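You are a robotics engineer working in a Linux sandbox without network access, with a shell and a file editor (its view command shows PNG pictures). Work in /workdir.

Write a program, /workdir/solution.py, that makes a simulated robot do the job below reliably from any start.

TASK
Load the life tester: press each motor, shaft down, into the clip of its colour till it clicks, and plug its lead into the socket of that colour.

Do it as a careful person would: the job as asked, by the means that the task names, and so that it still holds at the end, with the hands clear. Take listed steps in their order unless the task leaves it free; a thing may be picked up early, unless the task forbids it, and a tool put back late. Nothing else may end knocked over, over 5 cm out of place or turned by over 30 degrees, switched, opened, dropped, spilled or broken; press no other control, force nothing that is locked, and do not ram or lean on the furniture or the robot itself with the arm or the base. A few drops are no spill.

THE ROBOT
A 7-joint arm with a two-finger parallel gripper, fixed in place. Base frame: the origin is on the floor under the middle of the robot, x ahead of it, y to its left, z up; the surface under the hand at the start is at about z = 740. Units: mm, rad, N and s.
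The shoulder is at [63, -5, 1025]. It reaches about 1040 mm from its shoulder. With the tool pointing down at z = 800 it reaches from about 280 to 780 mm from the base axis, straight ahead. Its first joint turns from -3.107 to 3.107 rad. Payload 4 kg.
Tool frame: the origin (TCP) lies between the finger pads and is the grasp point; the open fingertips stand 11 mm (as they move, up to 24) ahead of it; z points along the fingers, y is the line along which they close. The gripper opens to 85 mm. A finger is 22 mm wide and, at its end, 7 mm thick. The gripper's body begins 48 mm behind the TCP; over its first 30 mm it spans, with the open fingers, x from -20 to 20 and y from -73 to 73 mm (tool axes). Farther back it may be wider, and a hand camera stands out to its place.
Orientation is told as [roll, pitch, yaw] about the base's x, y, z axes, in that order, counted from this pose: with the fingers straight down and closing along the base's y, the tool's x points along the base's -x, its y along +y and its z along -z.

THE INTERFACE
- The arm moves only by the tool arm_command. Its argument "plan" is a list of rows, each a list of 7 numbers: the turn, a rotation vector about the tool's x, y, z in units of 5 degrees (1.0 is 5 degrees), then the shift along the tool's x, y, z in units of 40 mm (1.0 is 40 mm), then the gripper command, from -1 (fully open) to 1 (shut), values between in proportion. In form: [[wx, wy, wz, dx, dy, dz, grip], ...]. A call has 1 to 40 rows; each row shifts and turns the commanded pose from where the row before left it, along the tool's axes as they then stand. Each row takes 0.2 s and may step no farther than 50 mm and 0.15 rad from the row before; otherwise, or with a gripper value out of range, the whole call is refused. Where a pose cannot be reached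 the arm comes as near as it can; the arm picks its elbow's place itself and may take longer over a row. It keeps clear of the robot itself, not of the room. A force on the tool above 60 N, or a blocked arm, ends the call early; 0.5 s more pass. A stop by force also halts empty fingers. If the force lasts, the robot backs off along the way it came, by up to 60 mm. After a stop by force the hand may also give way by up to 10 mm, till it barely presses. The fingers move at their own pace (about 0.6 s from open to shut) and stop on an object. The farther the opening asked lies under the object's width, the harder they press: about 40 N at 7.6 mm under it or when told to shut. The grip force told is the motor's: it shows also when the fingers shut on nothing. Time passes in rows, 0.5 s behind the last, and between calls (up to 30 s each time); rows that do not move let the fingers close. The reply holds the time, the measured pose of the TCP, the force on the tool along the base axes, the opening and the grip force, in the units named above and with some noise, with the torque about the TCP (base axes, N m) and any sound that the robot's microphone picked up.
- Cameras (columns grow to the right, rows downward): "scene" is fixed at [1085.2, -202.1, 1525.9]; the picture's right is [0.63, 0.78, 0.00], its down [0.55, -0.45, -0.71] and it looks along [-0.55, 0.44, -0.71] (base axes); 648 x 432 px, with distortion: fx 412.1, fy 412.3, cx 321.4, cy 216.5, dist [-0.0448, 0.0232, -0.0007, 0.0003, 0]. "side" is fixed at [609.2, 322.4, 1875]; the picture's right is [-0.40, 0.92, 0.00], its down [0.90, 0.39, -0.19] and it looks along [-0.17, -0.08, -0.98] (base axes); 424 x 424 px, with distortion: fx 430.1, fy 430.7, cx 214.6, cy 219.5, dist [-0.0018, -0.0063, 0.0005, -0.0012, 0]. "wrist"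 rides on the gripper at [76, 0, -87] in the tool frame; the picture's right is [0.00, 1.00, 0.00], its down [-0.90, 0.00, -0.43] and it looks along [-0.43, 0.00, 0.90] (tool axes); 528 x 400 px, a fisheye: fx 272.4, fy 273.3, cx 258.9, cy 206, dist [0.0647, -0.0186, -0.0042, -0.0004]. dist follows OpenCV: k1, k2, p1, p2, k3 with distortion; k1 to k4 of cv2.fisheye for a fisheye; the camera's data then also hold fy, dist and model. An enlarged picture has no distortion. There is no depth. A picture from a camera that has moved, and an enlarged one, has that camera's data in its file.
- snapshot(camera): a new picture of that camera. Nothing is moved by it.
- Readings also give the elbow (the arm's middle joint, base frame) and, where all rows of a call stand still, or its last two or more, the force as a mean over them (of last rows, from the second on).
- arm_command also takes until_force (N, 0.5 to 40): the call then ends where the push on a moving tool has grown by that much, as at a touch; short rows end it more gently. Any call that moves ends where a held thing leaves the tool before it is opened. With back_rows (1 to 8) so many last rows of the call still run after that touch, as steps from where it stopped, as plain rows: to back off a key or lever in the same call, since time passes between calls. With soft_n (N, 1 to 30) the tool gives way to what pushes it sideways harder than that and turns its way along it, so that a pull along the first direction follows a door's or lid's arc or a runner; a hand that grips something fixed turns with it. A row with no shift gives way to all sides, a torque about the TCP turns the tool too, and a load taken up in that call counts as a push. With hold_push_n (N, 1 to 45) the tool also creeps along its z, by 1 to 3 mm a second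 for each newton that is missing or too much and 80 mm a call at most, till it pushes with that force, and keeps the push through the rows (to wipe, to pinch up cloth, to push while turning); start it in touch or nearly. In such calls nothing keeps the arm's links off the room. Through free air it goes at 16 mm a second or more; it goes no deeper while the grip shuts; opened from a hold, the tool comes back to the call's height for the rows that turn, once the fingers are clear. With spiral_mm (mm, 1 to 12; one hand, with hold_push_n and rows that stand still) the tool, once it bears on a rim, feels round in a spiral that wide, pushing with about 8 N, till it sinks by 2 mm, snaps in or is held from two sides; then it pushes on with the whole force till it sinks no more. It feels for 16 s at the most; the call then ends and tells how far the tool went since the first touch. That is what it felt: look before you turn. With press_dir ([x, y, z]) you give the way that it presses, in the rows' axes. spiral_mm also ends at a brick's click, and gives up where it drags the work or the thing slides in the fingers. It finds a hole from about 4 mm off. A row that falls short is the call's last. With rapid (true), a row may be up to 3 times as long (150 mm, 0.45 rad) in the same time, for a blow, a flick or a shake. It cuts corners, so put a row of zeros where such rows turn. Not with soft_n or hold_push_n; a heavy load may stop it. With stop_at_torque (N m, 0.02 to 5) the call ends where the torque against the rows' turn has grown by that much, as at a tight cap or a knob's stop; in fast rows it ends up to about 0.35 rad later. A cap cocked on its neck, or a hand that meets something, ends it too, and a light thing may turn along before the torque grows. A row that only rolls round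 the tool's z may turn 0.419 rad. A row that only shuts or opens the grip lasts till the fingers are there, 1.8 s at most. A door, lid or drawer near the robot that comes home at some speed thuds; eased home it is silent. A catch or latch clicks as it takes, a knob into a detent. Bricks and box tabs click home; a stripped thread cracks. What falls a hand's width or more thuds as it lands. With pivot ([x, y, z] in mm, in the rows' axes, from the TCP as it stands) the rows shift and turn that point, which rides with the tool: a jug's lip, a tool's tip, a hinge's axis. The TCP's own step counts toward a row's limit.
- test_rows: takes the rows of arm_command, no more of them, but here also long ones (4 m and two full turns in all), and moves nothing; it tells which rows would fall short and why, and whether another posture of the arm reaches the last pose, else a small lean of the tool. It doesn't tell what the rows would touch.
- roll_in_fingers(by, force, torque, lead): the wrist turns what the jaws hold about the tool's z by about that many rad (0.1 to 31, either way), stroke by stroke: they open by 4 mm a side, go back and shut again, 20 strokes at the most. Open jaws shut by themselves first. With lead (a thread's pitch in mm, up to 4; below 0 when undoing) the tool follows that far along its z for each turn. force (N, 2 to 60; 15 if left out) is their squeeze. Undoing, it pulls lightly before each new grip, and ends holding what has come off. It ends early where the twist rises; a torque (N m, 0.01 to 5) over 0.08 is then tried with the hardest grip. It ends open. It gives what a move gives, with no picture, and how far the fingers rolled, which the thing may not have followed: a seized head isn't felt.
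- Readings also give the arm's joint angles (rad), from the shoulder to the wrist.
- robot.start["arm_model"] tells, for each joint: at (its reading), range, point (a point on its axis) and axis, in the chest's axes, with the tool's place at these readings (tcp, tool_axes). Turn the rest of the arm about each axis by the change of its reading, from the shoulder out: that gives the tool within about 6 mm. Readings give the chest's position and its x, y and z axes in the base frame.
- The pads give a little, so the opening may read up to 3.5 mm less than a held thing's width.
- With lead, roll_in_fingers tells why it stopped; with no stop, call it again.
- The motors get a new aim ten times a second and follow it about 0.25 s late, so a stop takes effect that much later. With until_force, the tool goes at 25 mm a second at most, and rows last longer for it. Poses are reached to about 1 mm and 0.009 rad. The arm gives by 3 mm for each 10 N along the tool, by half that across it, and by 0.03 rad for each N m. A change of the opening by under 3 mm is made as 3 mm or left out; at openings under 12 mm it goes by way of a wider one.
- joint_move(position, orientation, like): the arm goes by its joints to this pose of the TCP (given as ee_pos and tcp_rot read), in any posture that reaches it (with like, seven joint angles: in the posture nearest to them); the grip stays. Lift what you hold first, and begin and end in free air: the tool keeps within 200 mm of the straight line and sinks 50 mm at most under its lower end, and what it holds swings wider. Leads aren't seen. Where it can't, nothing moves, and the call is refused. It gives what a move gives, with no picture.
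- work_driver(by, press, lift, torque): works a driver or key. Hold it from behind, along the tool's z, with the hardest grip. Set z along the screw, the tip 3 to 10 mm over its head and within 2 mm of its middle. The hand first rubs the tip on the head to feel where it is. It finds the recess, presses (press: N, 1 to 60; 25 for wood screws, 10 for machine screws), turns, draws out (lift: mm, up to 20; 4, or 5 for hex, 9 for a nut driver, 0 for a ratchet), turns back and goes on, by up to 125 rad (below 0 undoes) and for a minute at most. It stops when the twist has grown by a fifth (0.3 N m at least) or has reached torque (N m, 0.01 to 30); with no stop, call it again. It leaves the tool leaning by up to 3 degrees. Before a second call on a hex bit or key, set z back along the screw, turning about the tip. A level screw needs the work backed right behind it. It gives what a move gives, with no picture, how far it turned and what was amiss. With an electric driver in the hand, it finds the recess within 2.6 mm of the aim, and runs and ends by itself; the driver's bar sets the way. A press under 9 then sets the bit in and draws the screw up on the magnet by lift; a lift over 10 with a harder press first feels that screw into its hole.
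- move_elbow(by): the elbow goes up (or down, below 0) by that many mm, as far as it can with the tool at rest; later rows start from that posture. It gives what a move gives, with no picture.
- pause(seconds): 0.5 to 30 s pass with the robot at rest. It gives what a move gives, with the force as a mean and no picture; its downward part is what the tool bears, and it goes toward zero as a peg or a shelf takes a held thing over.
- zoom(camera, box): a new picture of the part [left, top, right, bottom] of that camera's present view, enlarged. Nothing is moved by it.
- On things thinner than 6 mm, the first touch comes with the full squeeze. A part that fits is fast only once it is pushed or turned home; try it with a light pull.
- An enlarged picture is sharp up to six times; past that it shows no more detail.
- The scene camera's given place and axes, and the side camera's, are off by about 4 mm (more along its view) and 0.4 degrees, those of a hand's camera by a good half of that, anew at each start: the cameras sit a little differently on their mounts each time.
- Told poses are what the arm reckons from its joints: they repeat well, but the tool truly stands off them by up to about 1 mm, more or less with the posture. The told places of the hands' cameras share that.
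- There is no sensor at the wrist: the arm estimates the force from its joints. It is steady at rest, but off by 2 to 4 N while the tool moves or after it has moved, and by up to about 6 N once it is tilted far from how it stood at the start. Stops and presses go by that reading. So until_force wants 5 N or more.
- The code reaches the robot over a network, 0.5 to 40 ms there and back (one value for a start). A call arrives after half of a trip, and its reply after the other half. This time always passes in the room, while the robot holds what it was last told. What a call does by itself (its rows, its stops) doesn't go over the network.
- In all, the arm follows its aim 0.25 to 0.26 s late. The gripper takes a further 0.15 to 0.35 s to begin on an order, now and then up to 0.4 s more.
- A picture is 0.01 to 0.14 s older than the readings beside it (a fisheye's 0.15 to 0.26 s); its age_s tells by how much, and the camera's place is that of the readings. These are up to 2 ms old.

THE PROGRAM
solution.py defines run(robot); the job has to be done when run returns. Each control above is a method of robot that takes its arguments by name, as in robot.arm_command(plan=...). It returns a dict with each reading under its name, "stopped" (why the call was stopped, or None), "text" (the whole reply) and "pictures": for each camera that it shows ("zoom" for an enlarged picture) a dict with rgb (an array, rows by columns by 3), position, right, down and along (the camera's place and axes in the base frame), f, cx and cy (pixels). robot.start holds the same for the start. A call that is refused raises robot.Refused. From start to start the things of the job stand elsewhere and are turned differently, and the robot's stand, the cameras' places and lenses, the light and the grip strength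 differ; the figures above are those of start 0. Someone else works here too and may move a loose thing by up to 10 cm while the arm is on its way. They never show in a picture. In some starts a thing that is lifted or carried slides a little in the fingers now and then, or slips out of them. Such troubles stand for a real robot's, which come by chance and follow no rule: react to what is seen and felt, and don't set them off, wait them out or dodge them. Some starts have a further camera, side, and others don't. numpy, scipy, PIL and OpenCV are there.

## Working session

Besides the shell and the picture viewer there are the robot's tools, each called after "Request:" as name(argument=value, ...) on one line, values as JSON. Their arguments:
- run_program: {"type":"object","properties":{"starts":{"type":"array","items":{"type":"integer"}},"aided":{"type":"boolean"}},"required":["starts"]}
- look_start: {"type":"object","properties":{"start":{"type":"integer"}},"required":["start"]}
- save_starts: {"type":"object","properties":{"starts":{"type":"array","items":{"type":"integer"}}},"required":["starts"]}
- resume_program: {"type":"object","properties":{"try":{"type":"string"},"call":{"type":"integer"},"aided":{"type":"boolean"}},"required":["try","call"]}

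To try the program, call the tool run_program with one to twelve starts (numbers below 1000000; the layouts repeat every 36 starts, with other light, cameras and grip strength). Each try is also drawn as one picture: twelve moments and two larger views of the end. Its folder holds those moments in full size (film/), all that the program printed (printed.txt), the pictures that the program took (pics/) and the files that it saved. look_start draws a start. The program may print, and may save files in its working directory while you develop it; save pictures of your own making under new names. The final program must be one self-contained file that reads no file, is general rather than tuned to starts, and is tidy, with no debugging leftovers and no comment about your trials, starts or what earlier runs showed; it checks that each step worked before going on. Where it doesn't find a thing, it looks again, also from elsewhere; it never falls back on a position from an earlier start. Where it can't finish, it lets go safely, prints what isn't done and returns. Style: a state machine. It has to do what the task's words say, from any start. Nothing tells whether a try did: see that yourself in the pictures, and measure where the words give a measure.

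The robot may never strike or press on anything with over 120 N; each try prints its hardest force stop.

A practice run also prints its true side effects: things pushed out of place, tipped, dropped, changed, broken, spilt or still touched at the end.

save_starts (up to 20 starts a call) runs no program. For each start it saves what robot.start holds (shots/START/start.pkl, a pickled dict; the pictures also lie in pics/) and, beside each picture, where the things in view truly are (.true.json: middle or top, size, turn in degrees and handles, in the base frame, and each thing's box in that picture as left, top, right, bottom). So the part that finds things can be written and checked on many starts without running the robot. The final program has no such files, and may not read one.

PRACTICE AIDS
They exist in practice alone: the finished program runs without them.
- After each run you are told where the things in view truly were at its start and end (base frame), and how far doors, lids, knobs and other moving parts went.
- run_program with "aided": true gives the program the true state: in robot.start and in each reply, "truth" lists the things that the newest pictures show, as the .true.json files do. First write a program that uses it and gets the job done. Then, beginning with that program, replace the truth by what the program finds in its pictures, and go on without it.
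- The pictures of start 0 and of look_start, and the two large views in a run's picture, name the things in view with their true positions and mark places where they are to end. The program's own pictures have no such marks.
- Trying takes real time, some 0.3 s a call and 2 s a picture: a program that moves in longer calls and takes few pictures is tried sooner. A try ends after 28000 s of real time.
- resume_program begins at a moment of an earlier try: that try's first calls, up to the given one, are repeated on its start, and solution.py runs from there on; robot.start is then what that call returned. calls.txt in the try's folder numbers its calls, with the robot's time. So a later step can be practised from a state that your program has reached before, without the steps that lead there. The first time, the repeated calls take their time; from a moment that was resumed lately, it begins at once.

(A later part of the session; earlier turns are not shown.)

View /workdir/tmp/a.png

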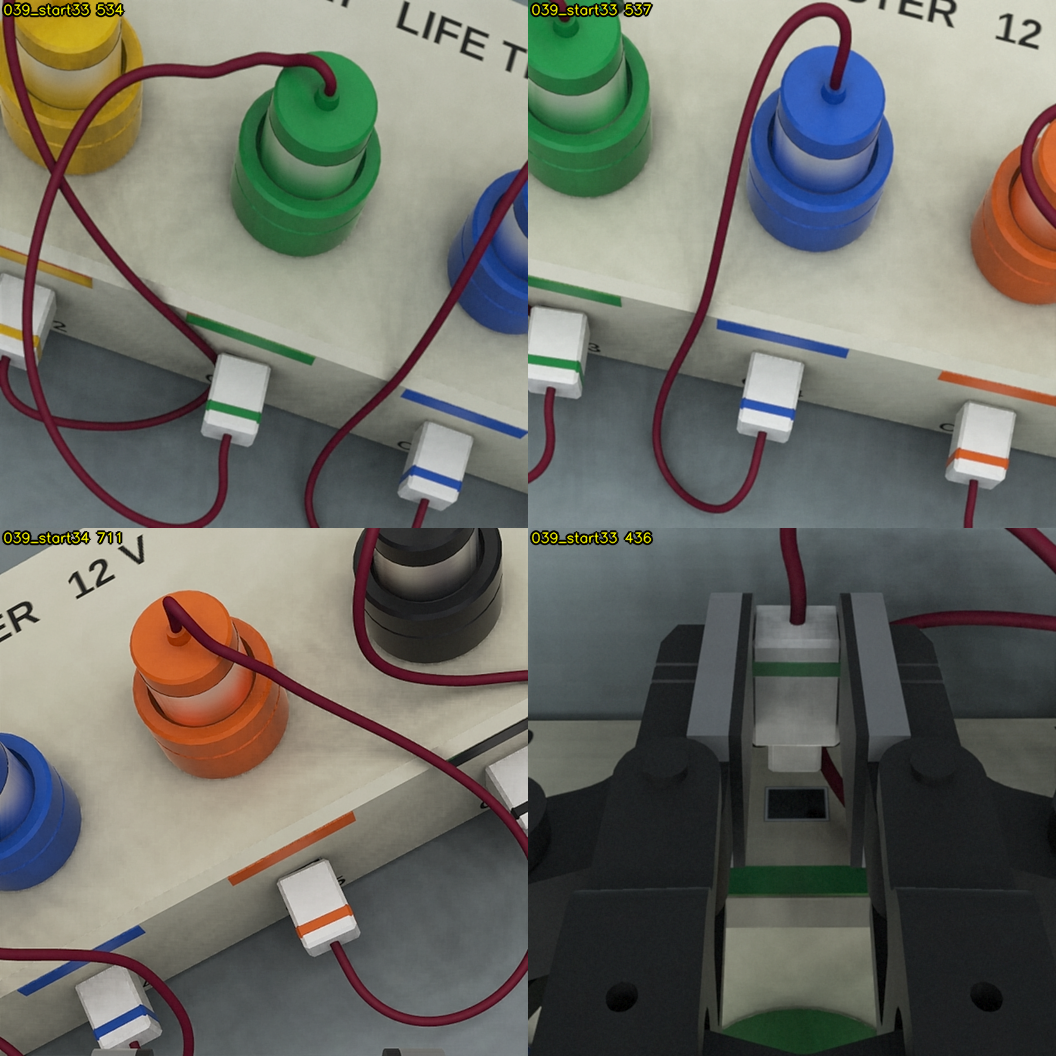

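```bash
cd /workdir && ls && wc -l src/*.py && cat build.sh && ls runs | tail -12
```

```text
__pycache__
base.py
build.sh
c.py
cal1.py
cal2.py
cal3.py
cal4.py
cal5.py
dev.py
ed.py
ex1.py
ex10.py
ex11.py
ex2.py
ex3.py
ex4.py
ex5.py
ex6.py
ex7.py
ex8.py
ex9.py
fit.py
kin.py
lg.sh
mkdata.py
mkex.py
mkres.py
p.py
pics
plan.py
pp.py
pushes.py
rolls.py
rp.py
runs
seq.sh
shots
solution.py
src
src_old1
src_old2
src_old3
src_old4
src_old5
src_old6
src_old7
start0
strip.py
t1.py
t10.py
t11.py
t12.py
t13.py
t14.py
t15.py
t16.py
t17.py
t18.py
t2.py
t20.py
t21.py
t22.py
t23.py
t24.py
t25.py
t26.py
t27.py
t28.py
t29.py
t3.py
t30.py
t31.py
t32.py
t33.py
t34.py
t35.py
t36.py
t37.py
t38.py
t39.py
t4.py
t40.py
t5.py
t6.py
t7.py
t8.py
t9.py
tmp
tools.py
   84 src/a_base.py
  158 src/b_shapes.py
  205 src/c_view.py
  197 src/d_find.py
  272 src/e_arm.py
  352 src/f_plan.py
  667 src/g_job.py
   39 src/z_log.py
 1974 total
#!/bin/bash
# build.sh dev [FORCING dict] | final
cd /workdir
if [ "$1" = final ]; then cat src/[a-y]_*.py | grep -v '#dbg$' > solution.py; else cat src/[a-z]_*.py > solution.py; [ -n "$2" ] && echo "FORCING=$2" >> solution.py; fi
python -m py_compile solution.py && wc -l solution.py
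039_start32
039_start33
039_start34
039_start35
040_start0
040_start1
040_start11
040_start2
040_start27
040_start3
040_start32
040_start34
```

```bash
cd /workdir && sed -n 1,420p src/g_job.py
```

```text
# ---------------------------------------------------------------- the job

Sighting = namedtuple("Sighting", "pose match view")
LOOSE, STANDING, SEATED, PLUGGED = range(4)
SURVEY = [(-170, -340), (-170, 0), (-170, 340), (70, 340), (70, -340), (190, 0), (220, 300), (220, -300)]
PLUG_PLACES = [(-140, 0), (-90, 130), (-90, -130), (40, 0), (40, 150), (40, -150), (160, 0)]
# From where a plug is brought along the tester's face to brush a lead off its socket: toward the done side, and up.
DETOURS = np.array([(-36, 0), (0, 28), (36, 0)])
MOST_SETBACKS = 24


class Channel:
    """How far the motor and the plug of one colour are, and what went wrong with them."""

    def __init__(self, colour):
        self.colour, self.stage, self.sightings = colour, LOOSE, []
        self.failed, self.setbacks, self.forgiven, self.shifts = Counter(), 0, 0, 0
        self.twist, self.other_side, self.last_place = 0.0, 0, None
        self.tethered = self.pushed_again = False
        self.pressed = self.inspected = None

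    @property
    def motor(self):
        """Where its loose motor most likely lies."""
        return self.sightings[0].pose if self.stage == LOOSE and self.sightings else None

    @property
    def side(self):
        """From which side to look: another one after each setback."""
        return (0, 1.1, -1.1)[self.setbacks % 3]

    @property
    def stalled(self):
        """How many rounds of setbacks it has had since a channel was last finished."""
        return (self.setbacks - self.forgiven) // 3

    def reach(self, stage):
        self.stage, self.shifts, self.sightings = stage, 0, []
        self.failed.clear()


class Job:
    """A state machine: each state is a method that gives the next one."""

    def __init__(self, robot):
        self.start, self.arm = robot.start, Arm(robot)
        self.channels = [Channel(colour) for colour in COLOURS]
        self.tester = self.relief = self.planner = None
        self.channel = self.shape = self.thing = self.plan = self.onward = self.held = None
        self.retreat = []

    # -------- helpers

    @property
    def colour(self):
        return self.channel.colour

    def at_stage(self, *stages):
        return [channel for channel in self.channels if channel.stage in stages]

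    def look(self, point, distance, field, **how):
        """Takes a picture, and notes the things and the loose motors in it."""
        view = self.arm.look(point, distance, field, **how)
        self.relief.note(view)
        for channel in self.at_stage(LOOSE):
            kept = [old for old in channel.sightings if not view.shows(motor_bulk(old.pose, 10)).all()]
            new = [Sighting(pose, match, view) for pose, match in find_motors(view, channel.colour)
                   if match > 0.27 and self.tester.on_bench(pose([13, 0, 0]), 5)]
            channel.sightings = sorted(kept + new, key=lambda sighting: -sighting.match)
        return view

    def make_room(self, own):
        lying = [motor_bulk(other.motor) for other in self.channels if other.motor and other is not self.channel]
        standing = [motor_bulk(self.tester.seated(other.colour)) for other in self.at_stage(STANDING, SEATED, PLUGGED)]
        self.relief.prepare(own, lying, standing)

    def hinders(self, other, channel):
        """Whether another motor lies where this channel's lead has to go."""
        return (other is not channel and other.motor is not None and not other.stalled and other.shifts < 2
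                and channel.stage == LOOSE and self.tester.in_lane(channel.colour, other.motor(grid((0, 27)))).any())

    def done_side(self):
        """The side of the present clip (1 for the tester's left) where leads are least in the way of later work."""
        y = self.tester.clips[self.colour]
        to_come = [self.tester.clips[other.colour] - y for other in self.at_stage(LOOSE, STANDING, SEATED)]
        return -np.sign(sum(1 / off for off in to_come if off))

    def doubt(self, channel):
        """A count that goes up whenever a motor or plug that was home may have come out."""
        return self.arm.pops + channel.setbacks // 3

    def doubtful(self, channel):
        return channel.stage >= SEATED and channel.pressed != self.doubt(channel)

    def holding(self):
        return self.arm.width > self.plan.grip.width - 4

    def can_follow(self, *path):
        """Whether the arm can go on along a path, with room for the hand at its end."""
        spare, _ = self.arm.joints.rate([[station_of(self.arm.aim, path[0][3]), *path]], self.arm.posture)
        room = self.relief.clearance(path[-1:], self.plan.grip.width)
        dbg('  can', spare * 10, room)  #dbg
        return spare[0] > 0 and room[0] > -2

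    def let_go(self, back=35):
        """Opens the fingers and draws them back."""
        self.arm.grip(self.plan.grip.opening)
        self.arm.move(drawn_back(self.arm.station, back), step=15)

    def setback(self, why):
        """Counts a failed step against the present colour."""
        dbg('SETBACK', self.colour, why, self.arm.width)  #dbg
        self.channel.setbacks += 1
        return self.choose

    # -------- states: the tester

    def find_tester(self):
        arm, pictures = self.arm, self.start["pictures"]
        place = camera_place(View(pictures["wrist"], arm.tool(CAMERA)), arm.tool)
        arm.camera = CAMERA if place is None else place
        rows = [clip_row(View(picture)) for picture in pictures.values()]
        places = [rough_tester(row).p for row in sorted(filter(None, rows), key=lambda row: -len(row[1]))]
        places += [600 * level(bearing) + UP * (BENCH + RIM_HEIGHT) for bearing in (0, 0.5, -0.5, 1, -1)]
        while places and self.tester is None:
            view = arm.look(places.pop(0), 380, 480, side=1.4)
            row = clip_row(view)
            if row and len(row[1]) < len(COLOURS):
                view = arm.look(rough_tester(row).p, 450, 640, side=1.0)
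                row = clip_row(view)
            if row and len(row[1]) == len(COLOURS):
                self.tester = self.measure_tester(view, row)
        if self.tester is None:
            return None
        self.relief = Relief(self.tester)
        self.planner = Planner(arm.joints, self.tester, self.relief)
        side = 1 if wrap(heading_of(self.tester.pose.p) - self.tester.pose.heading) > -0.1 else -1
        self.channels.sort(key=lambda channel: -side * self.tester.clips[channel.colour])
        return self.survey

    def measure_tester(self, view, row):
        """Fits the clips in two opposite views, so that the camera's errors cancel, and reads the sockets' stripes."""
        pose, steps = rough_tester(row), np.arange(-8, 8.1)
        order = sorted(COLOURS, key=lambda colour: -pose.local(row[1][colour])[1])
        views, clips = [view, self.arm.look(pose.p, 380, 480, side=-1.4)], clips_shape(order, SLOTS)
        fits = [fit([v], clips, slide(v, clips, pose, grid(steps, steps))[0], (3, 3, 1, 0, 0, 0.02), (3, 2, 1, 0.7))
                for v in views]
        dbg('tester', [(p.p, round(p.heading, 4), round(s, 2)) for p, s in fits])  #dbg
        good = [pose for pose, share in fits if share > 0.6]
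        if not good:
            return None
        pose = upright([*np.mean([p.p[:2] for p in good], 0), BENCH + RIM_HEIGHT], heading_of(sum(p.R[:, 0] for p in good)))
        face = pose.nudged([FACE, 0, SOCKET_HEIGHT - RIM_HEIGHT, 0, 0, 0])
        view = self.arm.look(face.p, 420, 440, lean=0.6 * pose.R[:, 0])
        matches = [[slide(view, socket_shape(colour), face, grid([0], [y], steps / 2) @ pose.R.T)[1] for y in SLOTS]
                   for colour in order]
        dbg('sockets', np.array(matches).argmax(1), np.array(matches).max(1))  #dbg
        sockets = SLOTS[linear_sum_assignment(matches, maximize=True)[1]]
        return Tester(pose, dict(zip(order, SLOTS)), dict(zip(order, sockets)))

    def survey(self):
        for x, y in SURVEY[:5]:
            self.look(self.tester.pose([x, y, 10 - RIM_HEIGHT]), 420, 450)
        return self.choose

    def choose(self):
        """Finishes one channel after the other, along the row as far as the lanes before them are clear."""
        def rank(channel):
            hindered = any(self.hinders(other, channel) for other in self.channels)
            hinders = any(self.hinders(channel, other) for other in self.channels)
            return channel.stalled, channel.stage == LOOSE, hindered, hindered and not hinders

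        hopeful = [channel for channel in self.channels if channel.setbacks < MOST_SETBACKS]
        for self.channel in hopeful:
            if self.channel.stage == STANDING or self.doubtful(self.channel):
                return self.turn_motor
        self.channel = channel = min((one for one in hopeful if one.stage != PLUGGED), key=rank, default=None)
        if channel is None:
            return self.inspect
        if channel.tethered:
            return self.retake_plug
        return self.find_motor if channel.stage == LOOSE else self.find_plug

    # -------- taking things up

    def hover(self, refind):
        """Goes over the thing as planned and gives where it is seen from there, if it is."""
        arm, plan, was = self.arm, self.plan, self.thing.pose
        dbg('plan', self.colour, len(plan.path), round(float(plan.cost), 1), np.array(plan.grip[1:]), 'turn', round(float(plan.path[-1][3] - plan.path[0][3]), 1), 'lean', round(float(wrap(plan.path[-1][3] - self.tester.pose.heading - np.pi)), 2))  #dbg
        if not arm.go_over(plan.path[0], plan.posture):
            return None
        arm.opening = plan.grip.opening
        if not arm.move(shifted(plan.path[1], UP * 42), rest=2):
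            return None
        seen, match = refind(arm.zoom(was([plan.grip.along, 0, 0]), 85), self.colour, was)
        dbg('hover', was.local(seen.p), round(seen.p[2], 1), 'pitch', round(-seen.R[2, 0], 2), 'roll', round(roll_of(seen), 2), round(match, 2))  #dbg
        return seen if match > 0.5 * self.thing.match else None

    def take(self, seen, play=None, stroke=None):
        """Grips the thing and tells whether it is held: square between the pads, if the play of its width is given."""
        arm, grip = self.arm, self.plan.grip
        grasp = seen and grasp_at(seen, grip)
        if grasp is None or steps_between(self.plan.path[1], station_of(pose_at(grasp), self.plan.path[1][3]), 25, 0.6) > 1:
            return False
        if stroke:
            arm.opening = WIDE_CAGE
            arm.adjust(stroke[0], step=6)
            *tipping, righted = arm.aims(*stroke[1:])
            arm.move(*tipping, step=1.5, rest=1, until_force=22)
            arm.grip(CAGE)
            arm.move(righted, step=1.5, angle=0.06, rest=1, until_force=22)
        else:
            arm.adjust(shifted(grasp, UP * 28))
            arm.adjust(grasp, until_force=8)
        dbg('down', arm.tool.p - grasp[:3], arm.force)  #dbg
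        if arm.tool.p[2] > grasp[2] + 2.5:
            return False
        self.held = arm.tool.inverse() * seen
        arm.grip(0)
        dbg('width', arm.width)  #dbg
        if play is None:
            return self.holding() and arm.width < grip.width + 13
        across = self.held.R[:, 1]
        square = Rot.align_vectors([[0, np.sign(across[1]), 0]], [across])[0].as_matrix()
        self.held = Pose(self.held.p * [1, 0, 1], square @ self.held.R)
        return abs(arm.width - grip.width) < play

    def missed(self):
        """The grip didn't take: lets go, and makes the next try a different one."""
        self.channel.failed.update([self.plan.grip[2:]] + ["direct"] * (self.arm.opening == 0 and self.holding()))
        self.arm.grip(self.plan.grip.opening)
        return self.setback("missed")

    def see_held(self, view, least, most):
        """Finds the thing in the fingers anew; tells whether it is there with the pads reaching so far along it."""
        keep('held', (self.shape.paints, self.held.p, self.held.R))  #dbg
        held = self.holding() and in_fingers(view, self.shape, self.held)
        self.held = held or self.held
        dbg('reach', held and round(pads_reach(held, self.plan.grip.width), 1))  #dbg
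        return bool(held) and least < pads_reach(held, self.plan.grip.width) < most

    def set_down(self, station):
        """Lowers what is held till it touches or is there, and lets go."""
        for _ in range(3):
            height = self.arm.tool.p[2]
            if self.arm.move(station, step=10, until_force=8) or height - self.arm.tool.p[2] < 2:
                break
        self.channel.last_place = self.arm.tool(self.held.p)
        if self.channel.stage == LOOSE:
            self.channel.sightings = [Sighting(self.arm.tool * self.held, 0, None)]
        self.let_go()

    def dropped(self):
        """A carry was cut short: takes what is still held back to a free place and sets it down."""
        if self.holding():
            self.arm.move(*self.retreat[:-1], step=20, until_force=15)
        self.set_down(self.retreat[-1] if self.holding() else self.arm.station)
        return self.setback("dropped")

    def moved_aside(self):
        """A thing was laid in the open. Where that keeps failing to help a plug, its motor is to be turned."""
        channel = self.channel
        del channel.failed["direct"]
        channel.shifts += 1
        if channel.stage == SEATED and channel.shifts > 2:
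            channel.twist = 2.2
        return self.choose if channel.shifts < 2 else self.setback("moved again")

    # -------- states: motors

    def find_motor(self):
        channel = self.channel
        for _ in range(4):
            if not channel.sightings:
                break
            hint = channel.sightings.pop(0).pose([12, 0, 0])
            hint[2] = BENCH + MOTOR_RADIUS
            view = self.look(hint, 290, 210, side=channel.side)
            best = next((seen for seen in channel.sightings if seen.view is view), None)
            dbg('motor', self.colour, hint, best and (best.pose.p, round(best.match, 2)))  #dbg
            if best and best.match > 0.35 and np.linalg.norm(best.pose([12, 0, 0]) - hint) < 45:
                self.thing, self.shape, channel.last_place = best, motor_shape(self.colour), hint
                return self.plan_motor
            if not best:
                self.look(hint, 420, 400)
        return self.search_motor

    def search_motor(self):
        self.channel.sightings = []
        places = [self.tester.pose([x, y, 10 - RIM_HEIGHT]) for x, y in SURVEY]
        for place in sorted(places, key=lambda p: np.linalg.norm(p - self.arm.tool.p)):
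            self.look(place, 420, 450, side=self.channel.side)
            if any(seen.match > 0.36 for seen in self.channel.sightings):
                self.channel.failed["search"] += 1
                if self.channel.failed["search"] % 3:
                    return self.find_motor
                break
        self.channel.setbacks += 1
        dbg('SETBACK', self.colour, 'not found')  #dbg
        return self.find_plug

    def plan_motor(self):
        """Takes a motor by its cap where that can be done, else in any way to lay it in the open.

        One that a lead lies across is lifted by its plug, which undoes the loop.
        """
        channel, motor = self.channel, self.thing.pose
        channel.failed["across"] += lead_across(self.thing.view, motor)
        if lead_across(self.thing.view, motor) and channel.failed["across"] % 3:
            dbg('LEAD ACROSS')  #dbg
            return self.find_plug
        self.make_room(motor_bulk(motor, 1.5))
        deadlock = any(self.hinders(o, channel) for o in self.channels) and any(self.hinders(channel, o) for o in self.channels)
        direct = self.thing.match > 0.5 - 0.07 * channel.shifts and abs(motor.R[2, 0]) < 0.2
        direct = direct and not channel.failed["direct"] and not deadlock
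        waiting = [other.colour for other in self.at_stage(LOOSE) if other is not channel] * deadlock
        direct = direct and self.planner.stand_motor(self.colour, motor, channel.failed, self.done_side() + 2 * channel.other_side)
        legs = direct or self.planner.shift_motor(motor, channel.failed, waiting)
        if FORCE('hoist', channel): legs = None  #dbg
        channel.failed["grasp"] += 1
        if not legs or channel.failed["grasp"] % 4 == 0:
            return self.find_plug
        self.plan, self.onward = legs
        if not self.take(self.hover(refind_motor), 1.2 if direct else None):
            return self.missed
        return (self.carry_motor if direct else self.lay_motor) if self.lift() else self.dropped

    def lift(self):
        """Lifts what is held till its lead hangs free, and brings it to where the second leg begins."""
        arm, path = self.arm, self.plan.path
        self.retreat = [path[2], path[1]]
        return (arm.move(*path[2:4], until_force=10) and arm.move(path[4])
                and arm.travel(self.onward.path[0], self.onward.posture) and arm.stay(5) and self.holding())

    def lay_motor(self):
        path = self.onward.path
        self.retreat = path[2:]
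        if not self.arm.move(*path[1:3], step=20, rest=1):
            return self.dropped
        self.set_down(path[3])
        return self.moved_aside

    def carry_motor(self):
        arm, path = self.arm, self.onward.path
        self.retreat = [path[2], at_height(path[2], BENCH + 20)]
        if not arm.move(*path[1:3], step=15):
            return self.dropped
        self.retreat.insert(0, path[3])
        return self.stand_motor if arm.move(path[3]) and arm.move(path[4], until_force=10, rest=2) else self.dropped

    def stand_motor(self):
        """Sets the motor into its clip's mouth."""
        arm, channel, clip = self.arm, self.channel, self.tester.clip(self.colour)
        for spiral in (4, 6, 9):
            view = arm.zoom(clip.p + UP * 20, 100)
            if not self.see_held(view, 4, 19):
                break
            seen, share = fit([view], clips_shape([self.colour], [0]), clip, (1, 1, 0.7, 0, 0, 0), (3, 2, 1, 0.7))
            dbg('stand', 'clip', clip.local(seen.p), round(share, 2))  #dbg

            def sunk():
                x, y, z = seen.local(arm.tool(self.held([MOTOR_BODY, 0, 0])))
                dbg('  sunk', np.array([x, y, z]), arm.force)  #dbg
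                return arm.clicked or (np.hypot(x, y) < 4.5 and -10.5 < z < -3.5)

            angles = shaft_down(self.held, arm.station[3])
            over, mouth, home = (station_with(seen.p + UP * z, angles, self.held.p) for z in (48, MOTOR_BODY + 4, CAP_LOOSE))
            if not self.can_follow(over, home):
                break
            channel.twist = wrap(clip.heading - angles[0])
            channel.other_side = -np.sign(channel.twist)
            arm.listen()
            arm.adjust(over, until_force=10)
            if arm.adjust(mouth, until_force=10):
                arm.move(shifted(arm.station, -17 * UP), step=1.5, until_force=8)
            if not sunk() and lead_under(view, view.tool * self.held) and channel.failed["lead"] < 2:
                channel.failed["lead"] += 1
                dbg('LEAD UNDER')  #dbg
                break
            if not sunk() and self.holding():
                arm.feel(-UP, spiral)
            if sunk() and self.holding():
                self.let_go(55)
                channel.last_place = clip.p
                channel.reach(SEATED if arm.clicked else STANDING)
                return self.turn_motor
            arm.move(over, until_force=15, rest=2)
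        return self.dropped

    def turn_motor(self):
        """Takes the standing motor from above and turns the twist out of its lead."""
        arm, channel, clip = self.arm, self.channel, self.tester.clip(self.colour)
        strokes = max(int(np.ceil(abs(channel.twist) / 1.15)), 1)
        self.plan = plan = self.planner.turn_motor(self.colour, channel.twist / strokes)
        if not (plan and arm.go_over(plan.path[0], plan.posture)):
            return self.setback("can't reach the clip")
        arm.opening = plan.grip.opening
        arm.move(shifted(plan.path[1], UP * 38), rest=2)
        clip, match = in_clip(arm.zoom(clip.p + UP * 10, 85), self.colour, clip)
        dbg('in clip', self.tester.clip(self.colour).local(clip.p), round(match, 2), 'twist', round(channel.twist, 2), plan.grip[4:])  #dbg
        start, end = (on_cap(clip, CAP_LOOSE, plan.grip, station[3]) for station in plan.path[1:3])
        above = shifted(end, UP * (plan.grip.along + 5) + 7 * np.sign(plan.grip.tilt) * level(end[3]))
        arm.adjust(shifted(start, UP * 28))
        arm.adjust(start, until_force=8)
        for left in reversed(range(strokes)):
            arm.grip(0)
            dbg('width', arm.width, arm.force)  #dbg
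            if not self.holding():
                self.let_go()
                channel.reach(LOOSE)
                return self.setback("no motor in the clip")
            if FORCE('unload', channel): channel.failed["press"] = 2  #dbg
            if channel.failed["press"] > 1:
                self.held = arm.tool.inverse() * clip * stood(CAP_LOOSE)
                return self.unload_motor
            if channel.stage > STANDING and not arm.holds_fast():
                channel.reach(STANDING)
                channel.setbacks += 1
```

```bash
cd /workdir && sed -n 420,670p src/g_job.py
```

```text
                channel.setbacks += 1
            arm.adjust(end, stop_at_torque=0.8)
            arm.grip(plan.grip.opening)
            arm.adjust(start if left else above)
        channel.twist = 0.0
        return self.press_motor

    def press_motor(self):
        """Presses the motor home with the fingertips, its lead between them."""
        arm, channel = self.arm, self.channel
        channel.pressed = self.doubt(channel)
        if FORCE('nopress', channel): self.let_go(40); channel.reach(SEATED); return self.choose  #dbg
        arm.listen()
        arm.grip(12.5)
        arm.push(-UP, 7)
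        arm.move(shifted(arm.station, UP * 5))
        self.let_go(40)
        dbg('truth', TRUTH(self.colour + ' test'), arm.clicked)  #dbg
        if channel.stage == STANDING:
            if not arm.clicked:
                channel.failed["press"] += 1
                return self.setback("no click")
            channel.reach(PLUGGED if channel.tethered else SEATED)
        return self.choose

    def unload_motor(self):
        """Pulls at a motor that gives no click: it is either fast already, or is laid down for a new try."""
        arm = self.arm
        if not (arm.move(shifted(arm.station, UP * 45), step=3, until_force=35) and self.holding()):
            self.let_go()
            self.channel.reach(PLUGGED if self.channel.tethered else SEATED)
            self.channel.pressed = self.doubt(self.channel)
            return self.choose
        self.channel.reach(LOOSE)
        before = shifted(arm.station, -110 * self.tester.pose.R[:, 0])
        self.retreat = [before, at_height(before, BENCH + 20)]
        return self.dropped

    # -------- states: plugs

    def find_plug(self):
        """Looks round the motor for its plug; every other search also makes do with a poor match."""
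        channel, clip = self.channel, self.tester.clip(self.colour)
        around = channel.last_place if channel.stage == LOOSE and channel.last_place is not None else clip.p
        for x, y in PLUG_PLACES:
            hint = Pose([*around[:2], BENCH + 6], clip.R)([x, y, 0])
            for _ in range(3):
                lean = 0.35 * level(heading_of(clip.p - hint) + channel.side)
                view = self.look(hint, 290, 200 + 30 * (channel.setbacks % 3), side=channel.side, lean=lean)
                if in_socket(view, self.colour, self.tester.socket(self.colour))[1] > 0.5:
                    return self.retake_plug
                found = (one for one in find_plugs(view, self.colour) if self.tester.on_bench(one[0]([BAND, 0, 0]), -8))
                pose, match = next(found, (None, 0))
                dbg('plug', self.colour, pose and (clip.local(pose.p), round(wrap(pose.heading - clip.heading - np.pi), 2), round(roll_of(pose), 2)), round(match, 2))  #dbg
                if match > 0.4 and np.linalg.norm(pose.p - hint) > 70:
                    hint = pose.p
                elif match > (0.62, 0.42)[channel.failed["sought"] % 2]:
                    self.thing, self.shape = Sighting(pose, match, view), plug_shape(self.colour)
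                    self.make_room(plug_bulk(pose, 3))
                    return self.hoist_motor if channel.stage == LOOSE else self.plan_plug
                else:
                    break
        channel.failed["sought"] += 1
        return self.setback("plug not found")

    def hoist_motor(self):
        """Lifts a motor by its plug, where the fingers can't get at it."""
        legs = self.planner.hoist_motor(self.thing.pose, self.channel.failed)
        if not legs:
            return self.setback("no way to take it")
        self.plan, self.onward = legs
        if not self.take(self.hover(refind_plug)):
            return self.missed
        return self.lay_motor if self.lift() else self.dropped

    def plan_plug(self):
        """Takes the plug by its narrow sides where that can be done, else in any way to lay it in the open."""
        channel, plug = self.channel, self.thing.pose
        direct = channel.failed["direct"] < 2 and self.planner.insert_plug(self.colour, plug, channel.failed, self.done_side())
        self.plan = direct or self.planner.shift_plug(self.colour, plug, channel.failed)
        if not self.plan:
            del channel.failed["direct"]
            return self.setback("no way to take the plug")
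        seen, stroke = self.hover(refind_plug), None
        ends = grid((-25, PLUG_NOSE))
        if seen and self.thing.view and np.linalg.norm(seen(ends) - plug(ends), axis=1).max() > 12:
            self.thing = Sighting(seen, self.thing.match, None)
            self.make_room(np.vstack([plug_bulk(seen, 3), plug_bulk(plug, 3)]))
            return self.plan_plug
        if not direct:
            return self.shift_plug if self.take(seen) else self.missed
        if seen and abs(roll_of(seen)) > 0.4 and seen.p[2] < BENCH + 14 and -0.5 < seen.R[2, 0] < 0.3:
            seen, stroke = self.planner.roll_in(seen, self.plan.grip, channel.failed["roll"] % 2)
            channel.failed.update(roll=1, direct=0 if seen else 2)
            dbg('roll in', bool(seen))  #dbg
        return self.carry_plug if self.take(seen, 0.9, stroke) else self.missed

    def swing_plug(self):
        """Draws the plug off what it may lean on, lifts it, and turns it toward the tester."""
        arm, (grasp, clear, half, turned) = self.arm, self.plan.path[1:5]
        self.retreat = [clear, at_height(clear, BENCH + 25)]
        if not arm.move(shifted(arm.station, (clear - grasp)[:3] * [0.2, 0.2, 0]), clear, until_force=8):
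            return False
        self.retreat.insert(0, half)
        return arm.move(half, turned, step=15, rest=1)

    def shift_plug(self):
        if not self.swing_plug():
            return self.dropped
        self.set_down(self.plan.path[5])
        return self.moved_aside

    def carry_plug(self):
        if not self.swing_plug():
            return self.dropped
        self.retreat.insert(0, self.plan.path[4])
        return self.insert_plug if self.arm.move(self.plan.path[5], until_force=8, rest=2) else self.dropped

    def insert_plug(self):
        arm, failed, socket = self.arm, self.channel.failed, self.tester.socket(self.colour)
        way = socket.R[:, 0]
        for spiral in (0, 4, 7):
            view = arm.zoom(socket([-12, 0, 3]), 85)
            if not self.see_held(view, -13, -1.5):
                break
            seen, share = fit([view], socket_shape(self.colour), socket, (1, 1.5, 0.2, 0, 0, 0.003), (3, 2, 1, 0.7))
            nose = self.held([PLUG_NOSE, 0, 0])
            dbg('insert', 'socket', socket.local(seen.p), round(share, 2), 'lead', lead_before(view, seen))  #dbg

            def at(x, y=0, z=0):
                return station_with(seen([x, y, z]), nose_level(self.held, socket.heading + np.pi), self.held.p)

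            def depth():
                dbg('  entered', seen.local(arm.tool(nose)), arm.force)  #dbg
                return seen.local(arm.tool(nose))[0]

            def straighten():
                arm.move(station_with(arm.tool(nose), at(0)[3:], nose), angle=0.03, rest=1)

            if not self.can_follow(at(-18), at(-12)):
                break
            arm.listen()
            arm.adjust(at(-18))
            if failed["click"] or lead_before(view, seen):
                y, z = DETOURS[failed["detour"] % len(DETOURS)] * [self.done_side() or 1, 1]
                failed["detour"] += 1
                arm.adjust(at(-40), at(-40, y, z), at(-11, y, z), at(-11, -0.3 * y, -0.3 * z), at(-11), step=8, until_force=8)
                arm.zoom(socket([-12, 0, 3]), 85)  #dbg
            arm.adjust(at(-12))
            arm.move(shifted(arm.station, 14 * way), step=1.5, until_force=8)
            if (depth() < 1.5 or spiral) and not arm.clicked:
                arm.feel(way, spiral or 3)
                straighten()
            if depth() > 1:
                arm.push(way, 6)
                if not arm.clicked:
                    straighten()
                    arm.push(way, 6)
                if arm.clicked:
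                    return self.plugged
                failed["click"] += 1
                if failed["click"] % 3 == 0:
                    return self.push_plug
            arm.move(at(-18), step=10, rest=2)
        return self.dropped

    def push_plug(self):
        """Pushes a plug that slides in the pads home from behind, its lead between the fingertips."""
        arm, socket = self.arm, self.tester.socket(self.colour)
        way, grip = socket.R[:, 0], self.plan.grip._replace(along=-30, bite=8)
        arm.grip(22)
        if arm.move(grasp_at(socket, grip), step=4, until_force=8):
            arm.zoom(socket([-12, 0, 3]), 85)  #dbg
            arm.grip(6)
            if not arm.move(shifted(arm.station, 16 * way), step=1.5, until_force=8):
                arm.push(way, 6)
            arm.move(shifted(arm.station, -3 * way))
        if arm.clicked:
            return self.plugged
        self.let_go()
        return self.setback("no click")

    def retake_plug(self):
        """Grips a plug in its socket: to push it home once more, or to draw it out if that failed or its motor is loose."""
        arm, channel, socket = self.arm, self.channel, self.tester.socket(self.colour)
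        self.thing, channel.tethered = Sighting(socket, 0.75, None), False
        self.make_room(plug_bulk(socket, 12))
        self.plan = self.planner.insert_plug(self.colour, socket, channel.failed, 0)
        if not self.plan:
            return self.setback("no way to take the plug")
        if not self.take(self.hover(in_socket)):
            return self.missed
        channel.pushed_again = channel.stage == SEATED and not channel.pushed_again
        if channel.pushed_again:
            arm.listen()
            arm.push(socket.R[:, 0], 6)
            return self.plugged
        arm.move(shifted(arm.station, -35 * socket.R[:, 0]), step=2, until_force=40)
        self.retreat = [self.plan.path[4], at_height(self.plan.path[4], BENCH + 25)]
        return self.dropped

    def plugged(self):
        self.let_go()
        dbg('truth', TRUTH(self.colour + '-'), self.arm.pops)  #dbg
        self.channel.reach(PLUGGED)
        self.channel.tethered = True
        for channel in self.channels:
            channel.forgiven = channel.setbacks
        return self.choose

    # -------- states: the end

    def inspect(self):
        """Looks at each finished channel, and takes up what has worked loose."""
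        self.channel = channel = next((one for one in self.at_stage(PLUGGED) if one.inspected != self.doubt(one)), None)
        if channel is None:
            self.arm.rise()
            return None
        clip, socket = self.tester.clip(self.colour), self.tester.socket(self.colour)
        for side in (0, 1.1, -1.1):
            view = self.arm.look(socket([10, 0, 25]), 250, 130, side=side, lean=0.6 * clip.R[:, 0])
            seen, motor_match = in_clip(view, self.colour, clip)
            plug, match = in_socket(view, self.colour, Pose(socket.p + seen.p - clip.p, socket.R))
            gap = (socket.p + seen.p - clip.p - plug.p) @ socket.R[:, 0]
            dbg('seen', self.colour, round(motor_match, 2), round(gap, 1), round(match, 2))  #dbg
            if FORCE('gap', channel): gap = 3; channel.reach(SEATED); return self.setback("plug out")  #dbg
            if FORCE('gap2', channel): gap = 3; channel.reach(SEATED); return self.setback("plug out")  #dbg
            if FORCE('pull', channel): motor_match = 0  #dbg
            if match > 0.35 and gap < (4 if channel.pushed_again else 2):
                break
        else:
            channel.reach(SEATED)
            return self.setback("plug out")
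        channel.inspected = self.doubt(channel)
        return self.turn_motor if motor_match < 0.55 else self.choose


def run(robot):
    job = Job(robot)
    state = job.find_tester
    while state:
        dbg('>', state.__name__)  #dbg
        state = state()
    for channel in job.channels:
        if channel.stage < SEATED:
            print(f"Not done: the {channel.colour} motor is not home in its clip.")
        if channel.stage < PLUGGED:
            print(f"Not done: the {channel.colour} lead is not plugged in.")
```

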